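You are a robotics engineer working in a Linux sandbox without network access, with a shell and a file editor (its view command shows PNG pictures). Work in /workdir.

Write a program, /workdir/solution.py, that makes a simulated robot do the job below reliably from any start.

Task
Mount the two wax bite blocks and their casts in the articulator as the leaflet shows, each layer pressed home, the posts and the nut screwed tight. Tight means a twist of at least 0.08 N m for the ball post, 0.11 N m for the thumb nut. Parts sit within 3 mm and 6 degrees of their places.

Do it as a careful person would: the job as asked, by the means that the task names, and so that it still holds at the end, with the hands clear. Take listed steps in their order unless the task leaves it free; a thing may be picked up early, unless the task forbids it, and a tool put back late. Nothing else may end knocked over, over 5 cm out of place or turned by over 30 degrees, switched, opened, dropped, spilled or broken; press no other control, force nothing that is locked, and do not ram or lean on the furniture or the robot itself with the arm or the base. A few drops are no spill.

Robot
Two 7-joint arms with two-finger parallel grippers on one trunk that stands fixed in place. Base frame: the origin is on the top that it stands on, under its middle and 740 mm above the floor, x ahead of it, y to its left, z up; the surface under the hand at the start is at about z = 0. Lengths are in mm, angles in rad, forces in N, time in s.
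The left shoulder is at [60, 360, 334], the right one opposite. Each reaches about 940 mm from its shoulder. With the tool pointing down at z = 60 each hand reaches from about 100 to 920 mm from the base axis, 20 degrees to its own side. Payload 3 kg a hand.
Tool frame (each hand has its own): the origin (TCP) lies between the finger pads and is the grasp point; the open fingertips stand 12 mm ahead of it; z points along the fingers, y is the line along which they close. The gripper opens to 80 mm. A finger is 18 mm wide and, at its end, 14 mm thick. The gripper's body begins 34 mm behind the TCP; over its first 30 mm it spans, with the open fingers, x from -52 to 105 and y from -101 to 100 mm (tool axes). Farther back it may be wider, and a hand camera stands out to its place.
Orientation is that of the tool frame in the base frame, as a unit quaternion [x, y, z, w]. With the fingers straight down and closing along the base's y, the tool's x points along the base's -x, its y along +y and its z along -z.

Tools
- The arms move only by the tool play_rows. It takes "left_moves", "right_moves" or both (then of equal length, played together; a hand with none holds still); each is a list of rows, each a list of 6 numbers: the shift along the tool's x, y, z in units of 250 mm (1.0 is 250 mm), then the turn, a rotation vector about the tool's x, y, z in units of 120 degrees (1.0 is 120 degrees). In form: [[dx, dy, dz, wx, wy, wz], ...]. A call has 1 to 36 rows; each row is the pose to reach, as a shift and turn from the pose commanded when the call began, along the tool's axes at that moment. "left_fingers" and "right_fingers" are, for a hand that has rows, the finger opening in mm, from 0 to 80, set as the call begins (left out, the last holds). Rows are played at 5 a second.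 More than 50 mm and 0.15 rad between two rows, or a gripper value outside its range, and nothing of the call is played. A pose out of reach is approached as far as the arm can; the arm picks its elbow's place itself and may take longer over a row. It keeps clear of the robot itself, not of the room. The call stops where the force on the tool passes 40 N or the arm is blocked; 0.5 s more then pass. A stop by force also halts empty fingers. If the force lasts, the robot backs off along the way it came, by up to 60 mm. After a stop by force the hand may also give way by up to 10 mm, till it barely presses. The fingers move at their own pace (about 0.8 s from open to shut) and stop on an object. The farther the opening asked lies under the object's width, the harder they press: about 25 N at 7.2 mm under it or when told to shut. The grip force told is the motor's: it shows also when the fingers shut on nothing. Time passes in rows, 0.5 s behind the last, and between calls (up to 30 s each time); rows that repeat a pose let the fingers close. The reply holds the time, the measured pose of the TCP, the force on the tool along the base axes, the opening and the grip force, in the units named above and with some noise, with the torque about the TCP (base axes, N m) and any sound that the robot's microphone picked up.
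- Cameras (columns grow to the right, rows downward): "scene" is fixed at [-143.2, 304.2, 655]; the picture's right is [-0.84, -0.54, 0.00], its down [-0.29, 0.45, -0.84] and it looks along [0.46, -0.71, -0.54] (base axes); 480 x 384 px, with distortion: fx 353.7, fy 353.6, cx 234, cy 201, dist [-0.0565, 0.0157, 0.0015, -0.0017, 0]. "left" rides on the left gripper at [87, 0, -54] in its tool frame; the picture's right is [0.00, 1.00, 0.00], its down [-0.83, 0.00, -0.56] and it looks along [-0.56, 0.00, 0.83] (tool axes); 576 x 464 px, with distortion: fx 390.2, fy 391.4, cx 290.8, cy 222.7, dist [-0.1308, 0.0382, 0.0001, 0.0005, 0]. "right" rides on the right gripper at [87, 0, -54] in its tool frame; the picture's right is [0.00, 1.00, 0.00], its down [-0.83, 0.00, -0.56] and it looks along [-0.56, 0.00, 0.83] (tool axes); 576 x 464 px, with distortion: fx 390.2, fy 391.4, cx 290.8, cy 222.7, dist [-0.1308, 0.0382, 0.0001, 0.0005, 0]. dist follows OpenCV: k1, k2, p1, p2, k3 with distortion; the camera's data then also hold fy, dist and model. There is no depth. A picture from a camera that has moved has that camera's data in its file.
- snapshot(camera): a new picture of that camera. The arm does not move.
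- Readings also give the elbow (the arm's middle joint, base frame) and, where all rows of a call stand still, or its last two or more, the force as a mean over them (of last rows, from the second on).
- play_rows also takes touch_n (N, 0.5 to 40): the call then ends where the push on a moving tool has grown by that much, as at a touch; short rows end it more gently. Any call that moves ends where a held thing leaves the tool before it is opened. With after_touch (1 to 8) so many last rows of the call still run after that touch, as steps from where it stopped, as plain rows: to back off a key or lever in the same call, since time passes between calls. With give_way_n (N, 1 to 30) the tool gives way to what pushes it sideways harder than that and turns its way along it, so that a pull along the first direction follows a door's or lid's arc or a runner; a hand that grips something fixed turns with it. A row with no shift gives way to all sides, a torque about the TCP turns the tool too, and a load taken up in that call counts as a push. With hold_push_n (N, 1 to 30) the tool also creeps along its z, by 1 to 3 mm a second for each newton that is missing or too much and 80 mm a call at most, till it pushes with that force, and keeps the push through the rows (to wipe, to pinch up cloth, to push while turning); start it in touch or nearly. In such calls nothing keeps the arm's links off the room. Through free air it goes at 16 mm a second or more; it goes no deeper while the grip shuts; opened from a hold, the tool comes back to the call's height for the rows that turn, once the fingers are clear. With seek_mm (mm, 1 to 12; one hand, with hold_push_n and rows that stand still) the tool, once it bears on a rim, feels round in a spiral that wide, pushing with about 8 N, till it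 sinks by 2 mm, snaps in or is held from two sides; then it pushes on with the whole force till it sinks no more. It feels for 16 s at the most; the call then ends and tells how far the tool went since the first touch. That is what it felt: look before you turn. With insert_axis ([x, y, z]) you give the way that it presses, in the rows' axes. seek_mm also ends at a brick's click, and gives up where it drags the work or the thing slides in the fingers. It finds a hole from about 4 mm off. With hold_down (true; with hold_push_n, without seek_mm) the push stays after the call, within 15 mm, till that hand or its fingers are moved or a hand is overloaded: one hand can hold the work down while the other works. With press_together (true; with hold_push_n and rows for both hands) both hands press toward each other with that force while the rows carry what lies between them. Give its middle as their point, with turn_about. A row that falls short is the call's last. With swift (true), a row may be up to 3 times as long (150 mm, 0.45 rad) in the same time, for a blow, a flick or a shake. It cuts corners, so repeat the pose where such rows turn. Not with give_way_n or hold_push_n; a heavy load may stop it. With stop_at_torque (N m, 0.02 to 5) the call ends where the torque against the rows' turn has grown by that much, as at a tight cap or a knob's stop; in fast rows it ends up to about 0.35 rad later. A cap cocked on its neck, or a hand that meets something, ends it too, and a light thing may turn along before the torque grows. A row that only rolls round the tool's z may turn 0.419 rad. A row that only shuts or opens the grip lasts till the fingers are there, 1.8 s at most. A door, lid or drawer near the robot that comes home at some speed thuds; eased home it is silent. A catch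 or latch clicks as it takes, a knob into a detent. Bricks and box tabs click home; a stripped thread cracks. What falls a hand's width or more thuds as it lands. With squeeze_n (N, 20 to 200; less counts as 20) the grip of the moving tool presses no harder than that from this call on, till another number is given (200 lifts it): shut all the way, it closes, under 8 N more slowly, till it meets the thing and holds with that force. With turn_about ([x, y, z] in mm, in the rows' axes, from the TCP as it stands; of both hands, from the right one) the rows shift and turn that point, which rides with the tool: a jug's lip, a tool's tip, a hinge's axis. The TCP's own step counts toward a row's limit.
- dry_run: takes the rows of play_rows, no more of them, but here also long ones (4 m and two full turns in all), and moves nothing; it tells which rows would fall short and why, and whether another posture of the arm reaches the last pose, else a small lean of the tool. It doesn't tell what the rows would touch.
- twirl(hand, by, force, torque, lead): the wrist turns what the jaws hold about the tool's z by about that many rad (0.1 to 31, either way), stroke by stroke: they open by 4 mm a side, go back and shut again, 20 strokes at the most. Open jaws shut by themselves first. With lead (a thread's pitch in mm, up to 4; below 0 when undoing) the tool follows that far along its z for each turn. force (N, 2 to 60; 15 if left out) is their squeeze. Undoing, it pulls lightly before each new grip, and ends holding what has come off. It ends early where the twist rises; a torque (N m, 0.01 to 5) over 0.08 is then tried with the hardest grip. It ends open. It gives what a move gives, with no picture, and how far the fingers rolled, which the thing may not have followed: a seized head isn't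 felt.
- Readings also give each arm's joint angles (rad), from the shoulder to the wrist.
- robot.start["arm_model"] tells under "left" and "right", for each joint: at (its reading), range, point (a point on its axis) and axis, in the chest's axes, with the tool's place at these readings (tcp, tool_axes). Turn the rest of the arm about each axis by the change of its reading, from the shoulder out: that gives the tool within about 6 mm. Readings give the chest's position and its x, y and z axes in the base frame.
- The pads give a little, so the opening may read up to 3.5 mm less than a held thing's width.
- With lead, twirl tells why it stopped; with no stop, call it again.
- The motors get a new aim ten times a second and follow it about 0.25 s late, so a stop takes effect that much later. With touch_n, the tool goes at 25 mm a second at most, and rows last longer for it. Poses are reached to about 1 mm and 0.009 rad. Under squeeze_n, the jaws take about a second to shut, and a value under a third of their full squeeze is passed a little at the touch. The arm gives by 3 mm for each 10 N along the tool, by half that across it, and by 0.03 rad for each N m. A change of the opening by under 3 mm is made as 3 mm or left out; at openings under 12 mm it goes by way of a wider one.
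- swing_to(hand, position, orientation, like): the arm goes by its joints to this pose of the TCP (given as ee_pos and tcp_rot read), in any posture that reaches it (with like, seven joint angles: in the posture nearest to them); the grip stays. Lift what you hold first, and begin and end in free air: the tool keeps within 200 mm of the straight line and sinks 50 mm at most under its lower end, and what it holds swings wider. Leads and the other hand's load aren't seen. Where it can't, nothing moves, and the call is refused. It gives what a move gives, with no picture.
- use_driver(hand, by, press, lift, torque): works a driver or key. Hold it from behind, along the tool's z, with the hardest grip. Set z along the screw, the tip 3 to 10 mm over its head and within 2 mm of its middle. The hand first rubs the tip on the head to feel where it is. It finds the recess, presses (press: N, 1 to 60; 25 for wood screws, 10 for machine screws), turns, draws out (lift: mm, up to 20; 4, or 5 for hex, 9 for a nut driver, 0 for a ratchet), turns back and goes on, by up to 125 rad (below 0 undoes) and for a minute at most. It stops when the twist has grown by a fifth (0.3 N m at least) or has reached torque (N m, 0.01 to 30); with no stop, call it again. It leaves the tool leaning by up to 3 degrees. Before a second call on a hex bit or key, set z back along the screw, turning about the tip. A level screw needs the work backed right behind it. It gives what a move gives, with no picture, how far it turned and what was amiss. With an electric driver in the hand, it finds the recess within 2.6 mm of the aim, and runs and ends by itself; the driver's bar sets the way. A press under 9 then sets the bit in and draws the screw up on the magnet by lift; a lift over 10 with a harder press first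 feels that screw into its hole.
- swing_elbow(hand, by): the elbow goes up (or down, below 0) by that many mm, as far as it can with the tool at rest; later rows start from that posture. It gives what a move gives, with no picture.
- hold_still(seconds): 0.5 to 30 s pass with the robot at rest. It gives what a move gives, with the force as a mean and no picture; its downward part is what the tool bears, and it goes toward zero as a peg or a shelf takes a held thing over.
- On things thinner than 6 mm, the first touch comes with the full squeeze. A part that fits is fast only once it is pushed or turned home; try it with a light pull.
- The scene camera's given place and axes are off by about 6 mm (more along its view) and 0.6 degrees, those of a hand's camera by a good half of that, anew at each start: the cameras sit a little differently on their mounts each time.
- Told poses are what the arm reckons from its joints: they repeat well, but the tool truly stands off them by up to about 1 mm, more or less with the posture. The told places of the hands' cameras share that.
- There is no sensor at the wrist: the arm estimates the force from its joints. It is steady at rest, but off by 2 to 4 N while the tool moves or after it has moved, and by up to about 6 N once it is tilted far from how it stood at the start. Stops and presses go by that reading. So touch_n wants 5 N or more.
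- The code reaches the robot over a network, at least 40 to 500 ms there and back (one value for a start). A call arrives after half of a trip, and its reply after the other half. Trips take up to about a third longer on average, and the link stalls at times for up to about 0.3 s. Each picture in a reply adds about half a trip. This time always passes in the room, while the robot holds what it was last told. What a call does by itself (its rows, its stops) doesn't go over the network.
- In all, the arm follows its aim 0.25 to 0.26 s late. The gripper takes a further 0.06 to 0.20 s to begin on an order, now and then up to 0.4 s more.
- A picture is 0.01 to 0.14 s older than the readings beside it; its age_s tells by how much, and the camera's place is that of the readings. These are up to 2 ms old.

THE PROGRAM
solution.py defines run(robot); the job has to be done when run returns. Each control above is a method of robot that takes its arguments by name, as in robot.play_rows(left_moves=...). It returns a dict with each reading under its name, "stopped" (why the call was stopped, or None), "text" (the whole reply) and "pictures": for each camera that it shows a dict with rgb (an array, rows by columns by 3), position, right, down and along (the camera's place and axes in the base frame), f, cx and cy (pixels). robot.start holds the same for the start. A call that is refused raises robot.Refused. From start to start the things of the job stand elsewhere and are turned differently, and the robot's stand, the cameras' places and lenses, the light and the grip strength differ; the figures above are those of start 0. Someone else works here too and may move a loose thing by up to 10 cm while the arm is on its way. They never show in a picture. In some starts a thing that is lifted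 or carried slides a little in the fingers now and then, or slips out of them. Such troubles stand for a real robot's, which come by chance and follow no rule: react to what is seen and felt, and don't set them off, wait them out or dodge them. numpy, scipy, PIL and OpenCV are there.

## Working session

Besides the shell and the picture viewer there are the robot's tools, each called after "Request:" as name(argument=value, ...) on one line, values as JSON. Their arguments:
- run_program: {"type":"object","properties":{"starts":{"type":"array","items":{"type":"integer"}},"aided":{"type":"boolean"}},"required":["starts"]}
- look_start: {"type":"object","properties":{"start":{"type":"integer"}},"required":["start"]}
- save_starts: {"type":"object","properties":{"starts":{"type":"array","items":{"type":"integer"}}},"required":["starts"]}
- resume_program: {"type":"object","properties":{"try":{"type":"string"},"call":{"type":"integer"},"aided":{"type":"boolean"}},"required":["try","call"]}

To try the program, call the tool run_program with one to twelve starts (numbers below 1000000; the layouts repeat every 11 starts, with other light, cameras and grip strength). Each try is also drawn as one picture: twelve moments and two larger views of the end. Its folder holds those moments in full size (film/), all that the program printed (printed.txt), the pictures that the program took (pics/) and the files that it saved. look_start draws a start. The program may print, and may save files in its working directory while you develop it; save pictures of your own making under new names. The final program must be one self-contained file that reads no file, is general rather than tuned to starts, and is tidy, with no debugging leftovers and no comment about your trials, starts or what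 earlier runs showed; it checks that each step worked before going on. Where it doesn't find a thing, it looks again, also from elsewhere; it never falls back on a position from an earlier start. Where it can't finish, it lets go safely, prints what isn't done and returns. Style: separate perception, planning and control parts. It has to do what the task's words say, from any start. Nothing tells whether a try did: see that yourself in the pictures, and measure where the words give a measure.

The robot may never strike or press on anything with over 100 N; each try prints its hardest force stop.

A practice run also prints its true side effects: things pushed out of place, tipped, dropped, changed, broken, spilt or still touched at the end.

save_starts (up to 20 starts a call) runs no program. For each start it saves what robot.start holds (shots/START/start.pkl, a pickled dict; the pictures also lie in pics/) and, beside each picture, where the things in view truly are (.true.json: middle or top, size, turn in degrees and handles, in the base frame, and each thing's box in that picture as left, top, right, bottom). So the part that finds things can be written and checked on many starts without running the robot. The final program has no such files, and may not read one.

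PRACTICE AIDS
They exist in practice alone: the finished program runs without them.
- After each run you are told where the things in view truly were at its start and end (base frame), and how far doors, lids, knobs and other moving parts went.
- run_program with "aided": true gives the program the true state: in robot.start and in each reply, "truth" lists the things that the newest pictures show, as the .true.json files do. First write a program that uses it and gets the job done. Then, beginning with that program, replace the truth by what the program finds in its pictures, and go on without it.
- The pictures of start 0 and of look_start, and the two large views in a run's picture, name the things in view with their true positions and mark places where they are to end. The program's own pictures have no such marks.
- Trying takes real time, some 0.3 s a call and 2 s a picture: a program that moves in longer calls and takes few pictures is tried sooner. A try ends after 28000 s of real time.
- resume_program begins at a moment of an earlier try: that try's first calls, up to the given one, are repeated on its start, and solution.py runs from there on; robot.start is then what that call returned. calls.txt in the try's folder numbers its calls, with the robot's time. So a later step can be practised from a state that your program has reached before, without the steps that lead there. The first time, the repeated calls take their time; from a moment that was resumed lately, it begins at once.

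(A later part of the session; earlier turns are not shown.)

View /tmp/a.png

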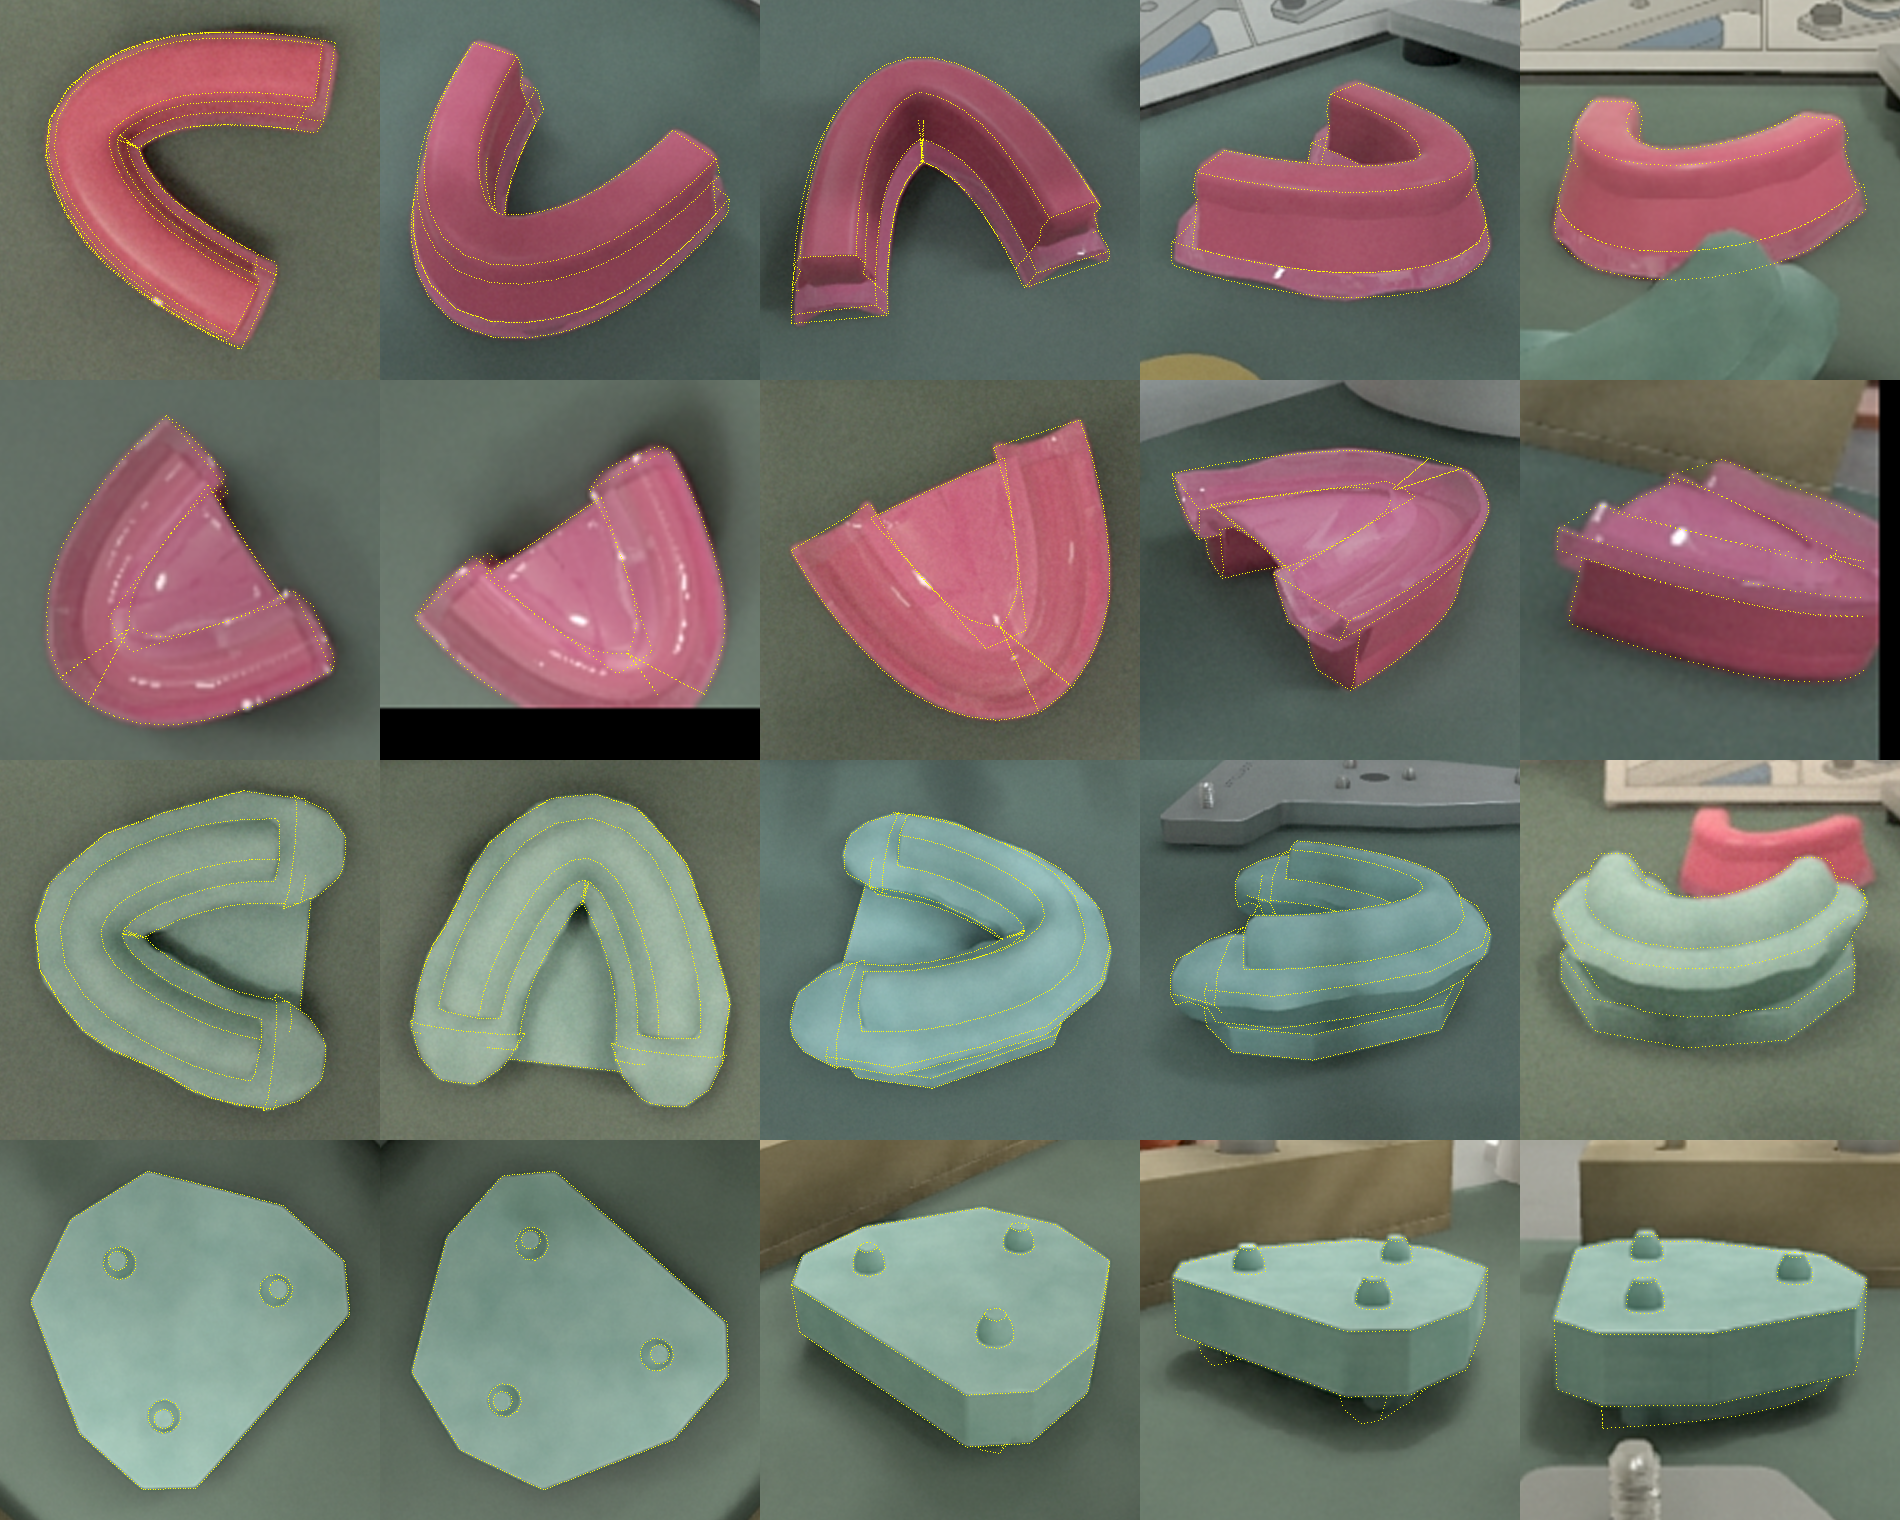

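```bash
cd /workdir && ls -la . dev src runs shots | head -120 && cat src/10_geometry.py
```

```text
.:
total 36
drwxr-xr-x  8 agent agent 4096 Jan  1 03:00 .
drwxr-xr-x 22 root  root  4096 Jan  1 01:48 ..
drwxr-xr-x  3 agent agent 4096 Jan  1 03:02 dev
drwxr-xr-x  2 agent agent 4096 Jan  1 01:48 pics
drwxr-xr-x 10 agent agent 4096 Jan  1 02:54 runs
drwxr-xr-x 13 agent agent 4096 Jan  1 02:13 shots
-rw-r--r--  1 agent agent 1193 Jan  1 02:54 solution.py
drwxr-xr-x  2 agent agent 4096 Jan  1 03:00 src
drwxr-xr-x  3 agent agent 4096 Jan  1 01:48 start0

dev:
total 92
drwxr-xr-x 3 agent agent 4096 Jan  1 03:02 .
drwxr-xr-x 8 agent agent 4096 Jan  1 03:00 ..
drwxr-xr-x 2 agent agent 4096 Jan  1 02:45 __pycache__
-rw-r--r-- 1 agent agent 2844 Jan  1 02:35 ba.py
-rw-r--r-- 1 agent agent  107 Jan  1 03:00 core.py
-rw-r--r-- 1 agent agent 1819 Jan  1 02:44 data.py
-rw-r--r-- 1 agent agent  642 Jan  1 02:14 e1.py
-rw-r--r-- 1 agent agent 1359 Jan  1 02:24 e2.py
-rw-r--r-- 1 agent agent 4642 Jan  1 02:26 e3.py
-rw-r--r-- 1 agent agent 4888 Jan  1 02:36 e4.py
-rw-r--r-- 1 agent agent 1642 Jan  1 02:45 e5.py
-rw-r--r-- 1 agent agent 1193 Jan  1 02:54 e6.py
-rw-r--r-- 1 agent agent 2260 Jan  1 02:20 kin.py
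-rw-r--r-- 1 agent agent 1660 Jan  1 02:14 lib0.py
-rw-r--r-- 1 agent agent 1755 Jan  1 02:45 lib1.py
-rw-r--r-- 1 agent agent 2290 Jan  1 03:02 shapes.pkl
-rw-r--r-- 1 agent agent 9721 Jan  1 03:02 shapes.py
-rw-r--r-- 1 agent agent  538 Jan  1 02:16 sheet.py
-rw-r--r-- 1 agent agent 1023 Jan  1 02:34 show.py

runs:
total 40
drwxr-xr-x 10 agent agent 4096 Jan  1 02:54 .
drwxr-xr-x  8 agent agent 4096 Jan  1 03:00 ..
drwxr-xr-x  3 agent agent 4096 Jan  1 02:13 002_start1
drwxr-xr-x  4 agent agent 4096 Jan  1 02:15 003_start1
drwxr-xr-x  4 agent agent 4096 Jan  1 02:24 004_start8
drwxr-xr-x  4 agent agent 4096 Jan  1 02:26 005_start3
drwxr-xr-x  4 agent agent 4096 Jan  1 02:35 006_start3
drwxr-xr-x  4 agent agent 4096 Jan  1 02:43 007_start7
drwxr-xr-x  4 agent agent 4096 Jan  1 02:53 008_start3
drwxr-xr-x  4 agent agent 4096 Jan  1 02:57 009_start3

shots:
total 52
drwxr-xr-x 13 agent agent 4096 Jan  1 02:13 .
drwxr-xr-x  8 agent agent 4096 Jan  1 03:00 ..
drwxr-xr-x  3 agent agent 4096 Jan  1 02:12 0
drwxr-xr-x  3 agent agent 4096 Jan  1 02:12 1
drwxr-xr-x  3 agent agent 4096 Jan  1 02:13 10
drwxr-xr-x  3 agent agent 4096 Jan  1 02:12 2
drwxr-xr-x  3 agent agent 4096 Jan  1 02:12 3
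drwxr-xr-x  3 agent agent 4096 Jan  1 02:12 4
drwxr-xr-x  3 agent agent 4096 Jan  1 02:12 5
drwxr-xr-x  3 agent agent 4096 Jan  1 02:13 6
drwxr-xr-x  3 agent agent 4096 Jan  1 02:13 7
drwxr-xr-x  3 agent agent 4096 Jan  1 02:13 8
drwxr-xr-x  3 agent agent 4096 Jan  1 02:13 9

src:
total 28
drwxr-xr-x 2 agent agent 4096 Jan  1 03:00 .
drwxr-xr-x 8 agent agent 4096 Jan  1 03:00 ..
-rw-r--r-- 1 agent agent 5615 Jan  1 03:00 10_geometry.py
-rw-r--r-- 1 agent agent 9971 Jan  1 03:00 30_vision.py
import itertools
import re
from dataclasses import dataclass, field

import cv2
import numpy as np
from scipy.interpolate import CubicSpline
from scipy.ndimage import gaussian_filter1d, maximum_filter1d
from scipy.spatial.transform import Rotation


# ----------------------------------------------------------------------------------------------
# Geometry. Poses are 4 x 4 matrices, lengths are in mm, angles in degrees unless said otherwise.
# ----------------------------------------------------------------------------------------------

def pose_of(position=(0, 0, 0), rotation=None):
    pose = np.eye(4)
    pose[:3, 3] = position
    if rotation is not None:
        pose[:3, :3] = rotation
    return pose


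def shift(x=0.0, y=0.0, z=0.0):
    return pose_of((x, y, z))


def spin(vector):
    """Rotation matrix of a rotation vector in rad."""
    return cv2.Rodrigues(np.asarray(vector, float))[0]


def spin_of(rotation):
    return Rotation.from_matrix(rotation[:3, :3]).as_rotvec()


def turn(axis, degrees):
    return pose_of(rotation=spin(np.eye(3)["xyz".index(axis)] * np.radians(degrees)))


def inverse(pose):
    return pose_of(-pose[:3, :3].T @ pose[:3, 3], pose[:3, :3].T)


def apply(pose, points):
    return np.asarray(points, float) @ pose[:3, :3].T + pose[:3, 3]


def yaw_of(pose):
    return np.degrees(np.arctan2(pose[1, 0] - pose[0, 1], pose[0, 0] + pose[1, 1]))


def lean_of(pose):
    return np.degrees(np.arccos(np.clip(pose[2, 2], -1, 1)))


def level(pose):
    return pose_of(pose[:3, 3]) @ turn("z", yaw_of(pose))


def at_height(pose, z):
    return pose_of((pose[0, 3], pose[1, 3], z), pose[:3, :3])


def wrap(degrees):
    return (degrees + 180) % 360 - 180


def unit(vectors):
    return vectors / np.maximum(np.linalg.norm(vectors, axis=-1, keepdims=True), 1e-9)


def distance(a, b):
    return float(np.linalg.norm(a[:3, 3] - b[:3, 3]))


def angle(a, b):
    return float(np.degrees(np.linalg.norm(spin_of(inverse(a) @ b))))


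def between(a, b, share):
    rotation = a[:3, :3] @ spin(spin_of(inverse(a) @ b) * share)
    return pose_of(a[:3, 3] + share * (b[:3, 3] - a[:3, 3]), rotation)


class Mesh:
    """Closed shells, each lofted through rings of equally many points."""

    CREASE = np.cos(np.radians(55))

    def __init__(self, *lofts):
        self.lofts = [np.asarray(loft, float) for loft in lofts]
        points, faces, count = [], [], 0
        for loft in self.lofts:
            shell_points, shell_faces = self._shell(loft)
            points.append(shell_points)
            faces.append(shell_faces + count)
            count += len(shell_points)
        self.points, self.faces = np.vstack(points), np.vstack(faces)
        a, b, c = self.points[self.faces].transpose(1, 0, 2)
        self.normals = unit(np.cross(b - a, c - a))
        sides = np.sort(self.faces[:, [0, 1, 1, 2, 2, 0]].reshape(-1, 2), axis=1)
        order = np.lexsort(sides.T)
        self.edges, self.edge_faces = sides[order[::2]], (order // 3).reshape(-1, 2)
        first, second = self.normals[self.edge_faces].transpose(1, 0, 2)
        self.creases = (first * second).sum(1) < self.CREASE

    @staticmethod
    def _shell(loft):
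        rings, size = loft.shape[:2]
        points = np.vstack([loft.reshape(-1, 3), loft[0].mean(0), loft[-1].mean(0)])
        here, beside = np.arange(size), (np.arange(size) + 1) % size
        last, hub = (rings - 1) * size, np.full(size, rings * size)
        faces = [np.c_[beside, here, hub], np.c_[last + here, last + beside, hub + 1]]
        for start in range(0, last, size):
            faces += [np.c_[here, beside, beside + size] + start, np.c_[here, beside + size, here + size] + start]
        faces = np.vstack(faces)
        return points, faces if np.linalg.det(points[faces]).sum() > 0 else faces[:, ::-1]


def mirrored(half):
    """Outline from its half at x >= 0."""
    half = np.asarray(half, float)
    return np.vstack([half, (half[half[:, 0] > 0] * (-1, 1))[::-1]])


def rounded(outline, radius):
    """Outline with its corners replaced by curves that begin so far from them."""
    back, ahead = (unit(np.roll(outline, step, 0) - outline) * radius for step in (1, -1))
    curves = [outline + back * (1 - s) ** 2 + ahead * s ** 2 for s in (0, 0.33, 0.67, 1)]
    return np.stack(curves, 1).reshape(-1, 2)


def prism(outline, levels):
    """Loft of an outline through (scale, height) levels."""
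    return [np.c_[outline * scale, np.full(len(outline), z)] for scale, z in levels]


def lathe(profile, x=0.0, y=0.0, sides=20):
    """Loft of a (radius, height) profile about an upright axis."""
    angles = np.arange(sides) * 2 * np.pi / sides
    circle = np.c_[np.cos(angles), np.sin(angles)] * 2 / (1 + np.cos(np.pi / sides))
    return np.array(prism(circle, profile)) + (x, y, 0)


def block(x, y, z):
    return prism(np.array([(x[0], y[0]), (x[1], y[0]), (x[1], y[1]), (x[0], y[1])]), [(1, z[0]), (1, z[1])])


def sweep(half_arch, section, end=1.0, stations=21, swell=0.0):
    """Loft of an (outward, height) section along an arch; swell moves its outer half out at each station."""
    half = np.asarray(half_arch, float)
    curve = CubicSpline(np.linspace(-1, 1, 2 * len(half) - 1), np.vstack([(half[:0:-1] * (-1, 1)), half]))
    along = np.linspace(-end, end, stations)
    outward = unit(curve(along, 1)[:, ::-1] * (1, -1))
    offset, height = np.asarray(section, float).T
    offset = offset + np.outer(np.broadcast_to(swell, stations), offset > 0)
    plan = curve(along)[:, None] + outward[:, None] * offset[..., None]
    return np.dstack([plan, np.tile(height, (stations, 1))])
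```

```bash
cd /workdir && cat src/30_vision.py && cat dev/core.py dev/lib0.py dev/lib1.py
```

```text
# ----------------------------------------------------------------------------------------------
# Perception, part 1: pictures, and the fit of a mesh to the edges in them
# ----------------------------------------------------------------------------------------------

CAMERA_MOUNT = pose_of((87.0, 0.0, -54.0), Rotation.from_matrix(
    [[0, -0.8266, -0.5628], [1, 0, 0], [0, -0.5628, 0.8266]]).as_matrix())


class View:
    """A picture with its camera. The correction is the camera's true pose in its told frame."""

    def __init__(self, picture, correction=np.eye(4), opening=80.0):
        axes = np.array([picture["right"], picture["down"], picture["along"]], float).T
        told = pose_of(picture["position"], Rotation.from_matrix(axes).as_matrix())
        self.camera = told @ correction
        self.tool = told @ inverse(CAMERA_MOUNT)
        self.opening = opening
        self.rgb = np.asarray(picture["rgb"])[..., :3].astype(np.float32)
        self.focal = np.array([picture["f"], picture.get("fy", picture["f"])], float)
        self.centre = np.array([picture["cx"], picture["cy"]], float)
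        self.lens = np.array(picture.get("dist", np.zeros(5)), float)
        self.size = np.array(self.rgb.shape[1::-1])
        self.tones = cv2.GaussianBlur(np.sqrt(self.rgb + 8) * 20, (0, 0), 0.6)

    def project(self, points):
        local = apply(inverse(self.camera), points)
        x, y = np.moveaxis(np.clip(local[..., :2] / np.maximum(local[..., 2:], 1.0), -1.5, 1.5), -1, 0)
        k1, k2, p1, p2, k3 = self.lens
        r2 = x * x + y * y
        radial = 1 + r2 * (k1 + r2 * (k2 + r2 * k3))
        bent = np.stack([x * radial + 2 * p1 * x * y + p2 * (r2 + 2 * x * x),
                         y * radial + 2 * p2 * x * y + p1 * (r2 + 2 * y * y)], -1)
        return bent * self.focal + self.centre

    def rays(self, pixels):
        matrix = np.array([[self.focal[0], 0, self.centre[0]], [0, self.focal[1], self.centre[1]], [0, 0, 1]])
        flat = cv2.undistortPoints(np.asarray(pixels, float).reshape(-1, 1, 2), matrix, self.lens)[:, 0]
        return unit(np.c_[flat, np.ones(len(flat))] @ self.camera[:3, :3].T)

    def on_plane(self, pixels, z):
        rays, origin = self.rays(pixels), self.camera[:3, 3]
        return origin + rays * ((z - origin[2]) / np.minimum(rays[:, 2:], -1e-3))

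    def inside(self, pixels, margin=3):
        return ((pixels >= margin) & (pixels <= self.size - 1 - margin)).all(-1)

    def hidden(self, points, bodies):
        """Which points have one of the (mesh, pose) bodies between them and the camera."""
        origin = self.camera[:3, 3]
        rays = (points - origin).astype(np.float32)
        limit = 1 + 0.6 / np.linalg.norm(rays, axis=1, keepdims=True)
        hidden = np.zeros(len(points), bool)
        for mesh, pose in bodies:
            corners = (apply(pose, mesh.points) - origin)[mesh.faces]
            corners = corners[np.linalg.det(corners) < -1e-3]
            a, b, c = (rays @ row.T for row in np.linalg.inv(corners).astype(np.float32).transpose(2, 0, 1))
            hidden |= ((np.minimum(np.minimum(a, b), c) > 0) & (a + b + c > limit)).any(1)
        return hidden


def sample(image, pixels):
    pixels = pixels.astype(np.float32)
    return cv2.remap(image, pixels[..., 0], pixels[..., 1], cv2.INTER_LINEAR, borderMode=cv2.BORDER_REPLICATE)


@dataclass
class Outline:
    """Points on the edges of a mesh that a view should show."""
    edges: np.ndarray
    shares: np.ndarray
    points: np.ndarray
    pixels: np.ndarray
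    normals: np.ndarray


def outline(view, mesh, pose, others=(), spacing=4.0):
    eye = apply(inverse(pose), view.camera[:3, 3])
    facing = (((eye - mesh.points[mesh.faces[:, 0]]) * mesh.normals).sum(1) > 0)[mesh.edge_faces]
    edges = mesh.edges[(facing[:, 0] != facing[:, 1]) | (mesh.creases & facing.all(1))]
    ends = view.project(apply(pose, mesh.points))[edges]
    lengths = np.linalg.norm(ends[:, 1] - ends[:, 0], axis=1)
    reached = np.cumsum(lengths)
    marks = np.arange(spacing / 2, reached[-1], spacing)
    index = np.searchsorted(reached, marks)
    edges, shares = edges[index], (1 - (reached[index] - marks) / lengths[index])[:, None]
    first, second = mesh.points[edges].transpose(1, 0, 2)
    points = first + shares * (second - first)
    pixels = view.project(apply(pose, points))
    along = unit(view.project(apply(pose, points + unit(second - first) * 0.2)) - pixels)
    keep = view.inside(pixels, 4)
    keep[keep] = ~view.hidden(apply(pose, points[keep]), [(mesh, pose), *others])
    return Outline(edges[keep], shares[keep], points[keep], pixels[keep], along[keep, ::-1] * (1, -1))


def edge_profiles(view, pixels, normals, reach):
    """Strength of the edge across each normal, at whole pixel offsets from -reach to reach."""
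    across = pixels[:, None] + normals[:, None] * np.arange(-reach - 1, reach + 2)[:, None]
    along = (normals[:, ::-1] * (1, -1))[:, None]
    tones = sum(sample(view.tones, across + along * step) for step in (-1.5, 0, 1.5)) / 3
    slope = (tones[:, 2:] - tones[:, :-2]) / 2
    grey = slope.mean(-1, keepdims=True)
    strength = np.sqrt(grey[..., 0] ** 2 + 3 * ((slope - grey) ** 2).mean(-1))
    return strength * view.inside(across[:, 1:-1], 1)


def edge_peaks(profiles):
    """Offsets, to a fraction of a pixel, and weights (0 to 1) of the edges in the profiles."""
    left, middle, right = profiles[:, :-2], profiles[:, 1:-1], profiles[:, 2:]
    peak = (middle > left) & (middle >= right)
    fraction = np.where(peak, (left - right) / np.minimum(2 * (left - 2 * middle + right), -1e-6), 0)
    offsets = np.arange(middle.shape[1]) - middle.shape[1] // 2 + fraction
    nearby = maximum_filter1d(middle, 7, axis=1)
    return offsets, peak * middle ** 2 / (middle ** 2 + 9) * middle / np.maximum(nearby, 1e-6)


def nudge(step):
    """Pose of a small step: three shifts, then three turns in degrees."""
    return pose_of(step[:3], spin(np.radians(step[3:])))


@dataclass
class Fit:
    pose: np.ndarray
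    support: float = 0.0
    count: int = 0
    spread: np.ndarray = field(default_factory=lambda: np.full(6, np.inf))


def fit_edges(scenes, pose, doubt, frame=None, search=True):
    """Move a mesh from a guessed pose onto the edges of the pictures.

    A scene is (view, mesh, bodies that may hide it). Doubt is the standard deviation of the guess for
    three shifts and three turns in the given frame, by default the mesh's own.
    """
    frame = pose if frame is None else frame
    local, doubt = inverse(frame) @ pose, np.maximum(np.asarray(doubt, float), 1e-4)

    def measure(step, reach, spacing):
        moved, slopes, profiles = frame @ nudge(step) @ local, [], []
        for view, mesh, others in scenes:
            line = outline(view, mesh, moved, others, spacing)
            if len(line.points):
                poses = [frame @ nudge(step + 0.01 * way) @ local for way in np.eye(6)]
                moves = np.stack([view.project(apply(p, line.points)) - line.pixels for p in poses], 1) / 0.01
                slopes.append((moves * line.normals[:, None]).sum(-1) * doubt)
                span = reach or int(np.clip(2.5 * np.linalg.norm(slopes[-1], axis=1).max(), 8, 60))
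                profiles.append(edge_profiles(view, line.pixels, line.normals, span))
        if sum(map(len, slopes)) < 12:
            return None, None
        width = max(profile.shape[1] for profile in profiles)
        return np.vstack(slopes), np.vstack([np.pad(p, ((0, 0), ((width - p.shape[1]) // 2,) * 2)) for p in profiles])

    step = np.zeros(6)
    for stage, widths in enumerate(((3.0, 2.0, 1.5), (1.5, 1.0, 1.0), (1.0, 0.8, 0.8))):
        if stage == 0 and search:
            slopes, profiles = measure(step, None, 6.0)
            if slopes is None:
                return Fit(pose)
            step = doubt * search_edges(slopes, edge_peaks(profiles)[1])
        slopes, profiles = measure(step, 9, 3.0)
        if slopes is None:
            return Fit(pose)
        change, support, covariance = settle_edges(slopes, *edge_peaks(profiles), step / doubt, widths)
        step = step + doubt * change
    return Fit(frame @ nudge(step) @ local, support, len(slopes), doubt * np.sqrt(np.diag(covariance)))


def search_edges(slopes, weights):
    """The step, in units of doubt, that brings most outline points onto edges; found by a narrowing random search."""
    random, middle, rows = np.random.default_rng(0), weights.shape[1] // 2, np.arange(len(weights))
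    best, sway = np.zeros((1, 6)), np.median(np.linalg.norm(slopes, axis=1))
    for scale, tries in ((1.2, 4000), (0.35, 60), (0.12, 60), (0.05, 60)):
        blur = float(np.clip(0.3 * scale * sway, 1.0, 4.0))
        merit = np.minimum(gaussian_filter1d(weights ** 2, blur, axis=1, mode="constant") * blur * 2.5, 1.0)
        steps = np.vstack([best, (best[:, None] + scale * random.standard_normal((len(best), tries, 6))).reshape(-1, 6)])
        columns = np.clip(np.rint(steps @ slopes.T).astype(int) + middle, 0, 2 * middle)
        score = merit[rows, columns].mean(1) - 0.004 * (steps ** 2).sum(1)
        best = steps[np.argsort(-score)[:30]]
    return best[0]


def settle_edges(slopes, offsets, weights, start, widths):
    """Least squares with soft matches between outline points and edges, in units of doubt."""
    change = np.zeros(6)
    for width in np.repeat(widths, 3):
        match = weights * np.exp(-0.5 * ((offsets - (slopes @ change)[:, None]) / width) ** 2)
        found = match.sum(1)
        target = (match * offsets).sum(1) / np.maximum(found, 1e-9)
        trust = found / (found + 0.25) / max(1.0, len(slopes) / 60) / (0.6 * width) ** 2
        normal = slopes.T @ (slopes * trust[:, None]) + np.eye(6)
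        change = np.linalg.solve(normal, slopes.T @ (trust * target) - start)
    near = np.abs(offsets - (slopes @ change)[:, None]) < 1.5
    return change, float((weights * near).max(1).mean()), np.linalg.inv(normal)
import glob
for _f in sorted(glob.glob('/workdir/src/*.py')):
    exec(compile(open(_f).read(),_f,'exec'))
import numpy as np, pickle, os, sys
from scipy.spatial.transform import Rotation as Rot
DOWN=np.diag([-1.,1,-1])
def rz(a): return Rot.from_euler('z',a,degrees=True).as_matrix()
def ry(a): return Rot.from_euler('y',a,degrees=True).as_matrix()
def rx(a): return Rot.from_euler('x',a,degrees=True).as_matrix()
CAM_P=np.array([87.,0,-54]); CAM_A=np.array([-0.5614,0,0.8276])
class Arm:
    def __init__(s,robot,side):
        s.r=robot; s.side=side; s.last=robot.start; s.n=0
    def pose(s):
        return np.array(s.last[s.side+'_ee_pos']),Rot.from_quat(s.last[s.side+'_tcp_rot']).as_matrix()
    def rows(s,p,R,step=40,astep=0.13):
        p0,R0=s.pose()
        d=R0.T@(np.array(p,float)-p0); w=Rot.from_matrix(R0.T@R).as_rotvec()
        n=int(max(1,np.ceil(np.linalg.norm(d)/step),np.ceil(np.linalg.norm(w)/astep)))
        return [list(np.r_[d*k/n/250,w*k/n/np.radians(120)]) for k in range(1,n+1)]
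    def move(s,p,R=None,fingers=None,step=40,hold=1,**kw):
        if R is None: R=s.pose()[1]
        while True:
            rows=s.rows(p,R,step)
            more=len(rows)>34
            rows=rows[:34]
            rows+= [rows[-1]]*hold
            a={s.side+'_moves':[[float(x) for x in r] for r in rows]}
            if fingers is not None: a[s.side+'_fingers']=fingers
            s.last=s.r.play_rows(**a,**kw)
            if s.last['stopped']: print('STOP',s.last['stopped'])
            if not more or s.last['stopped']: return s.last
    def look(s,target,dist,R):
        p=np.array(target,float)-R@CAM_A*dist-R@CAM_P
        s.move(p,R)
        return s.snap()
    def snap(s,name=None):
        o=s.r.snapshot(camera=s.side)
        return o
import sys; sys.path.insert(0,'/workdir/dev')
from lib0 import *
from kin import *
np.set_printoptions(precision=1,suppress=True,linewidth=200)
KNOWN=('time','left','right','chest')
def extra(o): return ' | '.join(l for l in o['text'].split('\n') if not l.startswith(KNOWN))
class A(Arm):
    def __init__(s,robot,side):
        super().__init__(robot,side); s.T={}; s.take(robot.start); s.log=[]
    def take(s,o):
        for t in o.get('truth',[]):
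            n=t['name']
            if n=='ball post':
                s.T.setdefault('posts',[]); 
            s.T[n]=t
        s.posts=[t for t in o.get('truth',[]) if t['name']=='ball post'] or getattr(s,'posts',[])
    def see(s,cam=None):
        o=s.r.snapshot(camera=cam or s.side); s.take(o); return o
    def F(s): return np.array(s.last[s.side+'_ft_force'])
    def rep(s,tag):
        print(tag,s.pose()[0],'F',s.F(),'w',s.last[s.side+'_width'],s.last[s.side+'_grasp_force'],extra(s.last))
    def still(s,n=3,**kw):
        a={s.side+'_moves':[[0.]*6]*n}
        if 'fingers' in kw: a[s.side+'_fingers']=kw.pop('fingers')
        s.last=s.r.play_rows(**a,**kw); return s.last
    def rel(s,d,n=1,hold=2,**kw):
        R=s.pose()[1]; d=R.T@np.array(d,float)/250
        rows=[[float(x) for x in np.r_[d*k/n,0,0,0]] for k in range(1,n+1)]; rows+=[rows[-1]]*hold
        s.last=s.r.play_rows(**{s.side+'_moves':rows},**kw); return s.last
    def fine(s,p,R,**kw):
        s.move(p,R,hold=2,**kw)
        if np.linalg.norm(s.pose()[0]-p)>0.3 and not s.last['stopped']: s.move(p,R,hold=2)
    def frame(s,n):
        t=s.T[n]; return np.array([*t['centre'][:2],t['foot_top_z'][0]]),rz(t['yaw'])
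    def pt(s,n):
        t=s.T[n]; print('   TRUE',n,t['centre'],t['yaw'],t['tilt'],t['foot_top_z'])
```

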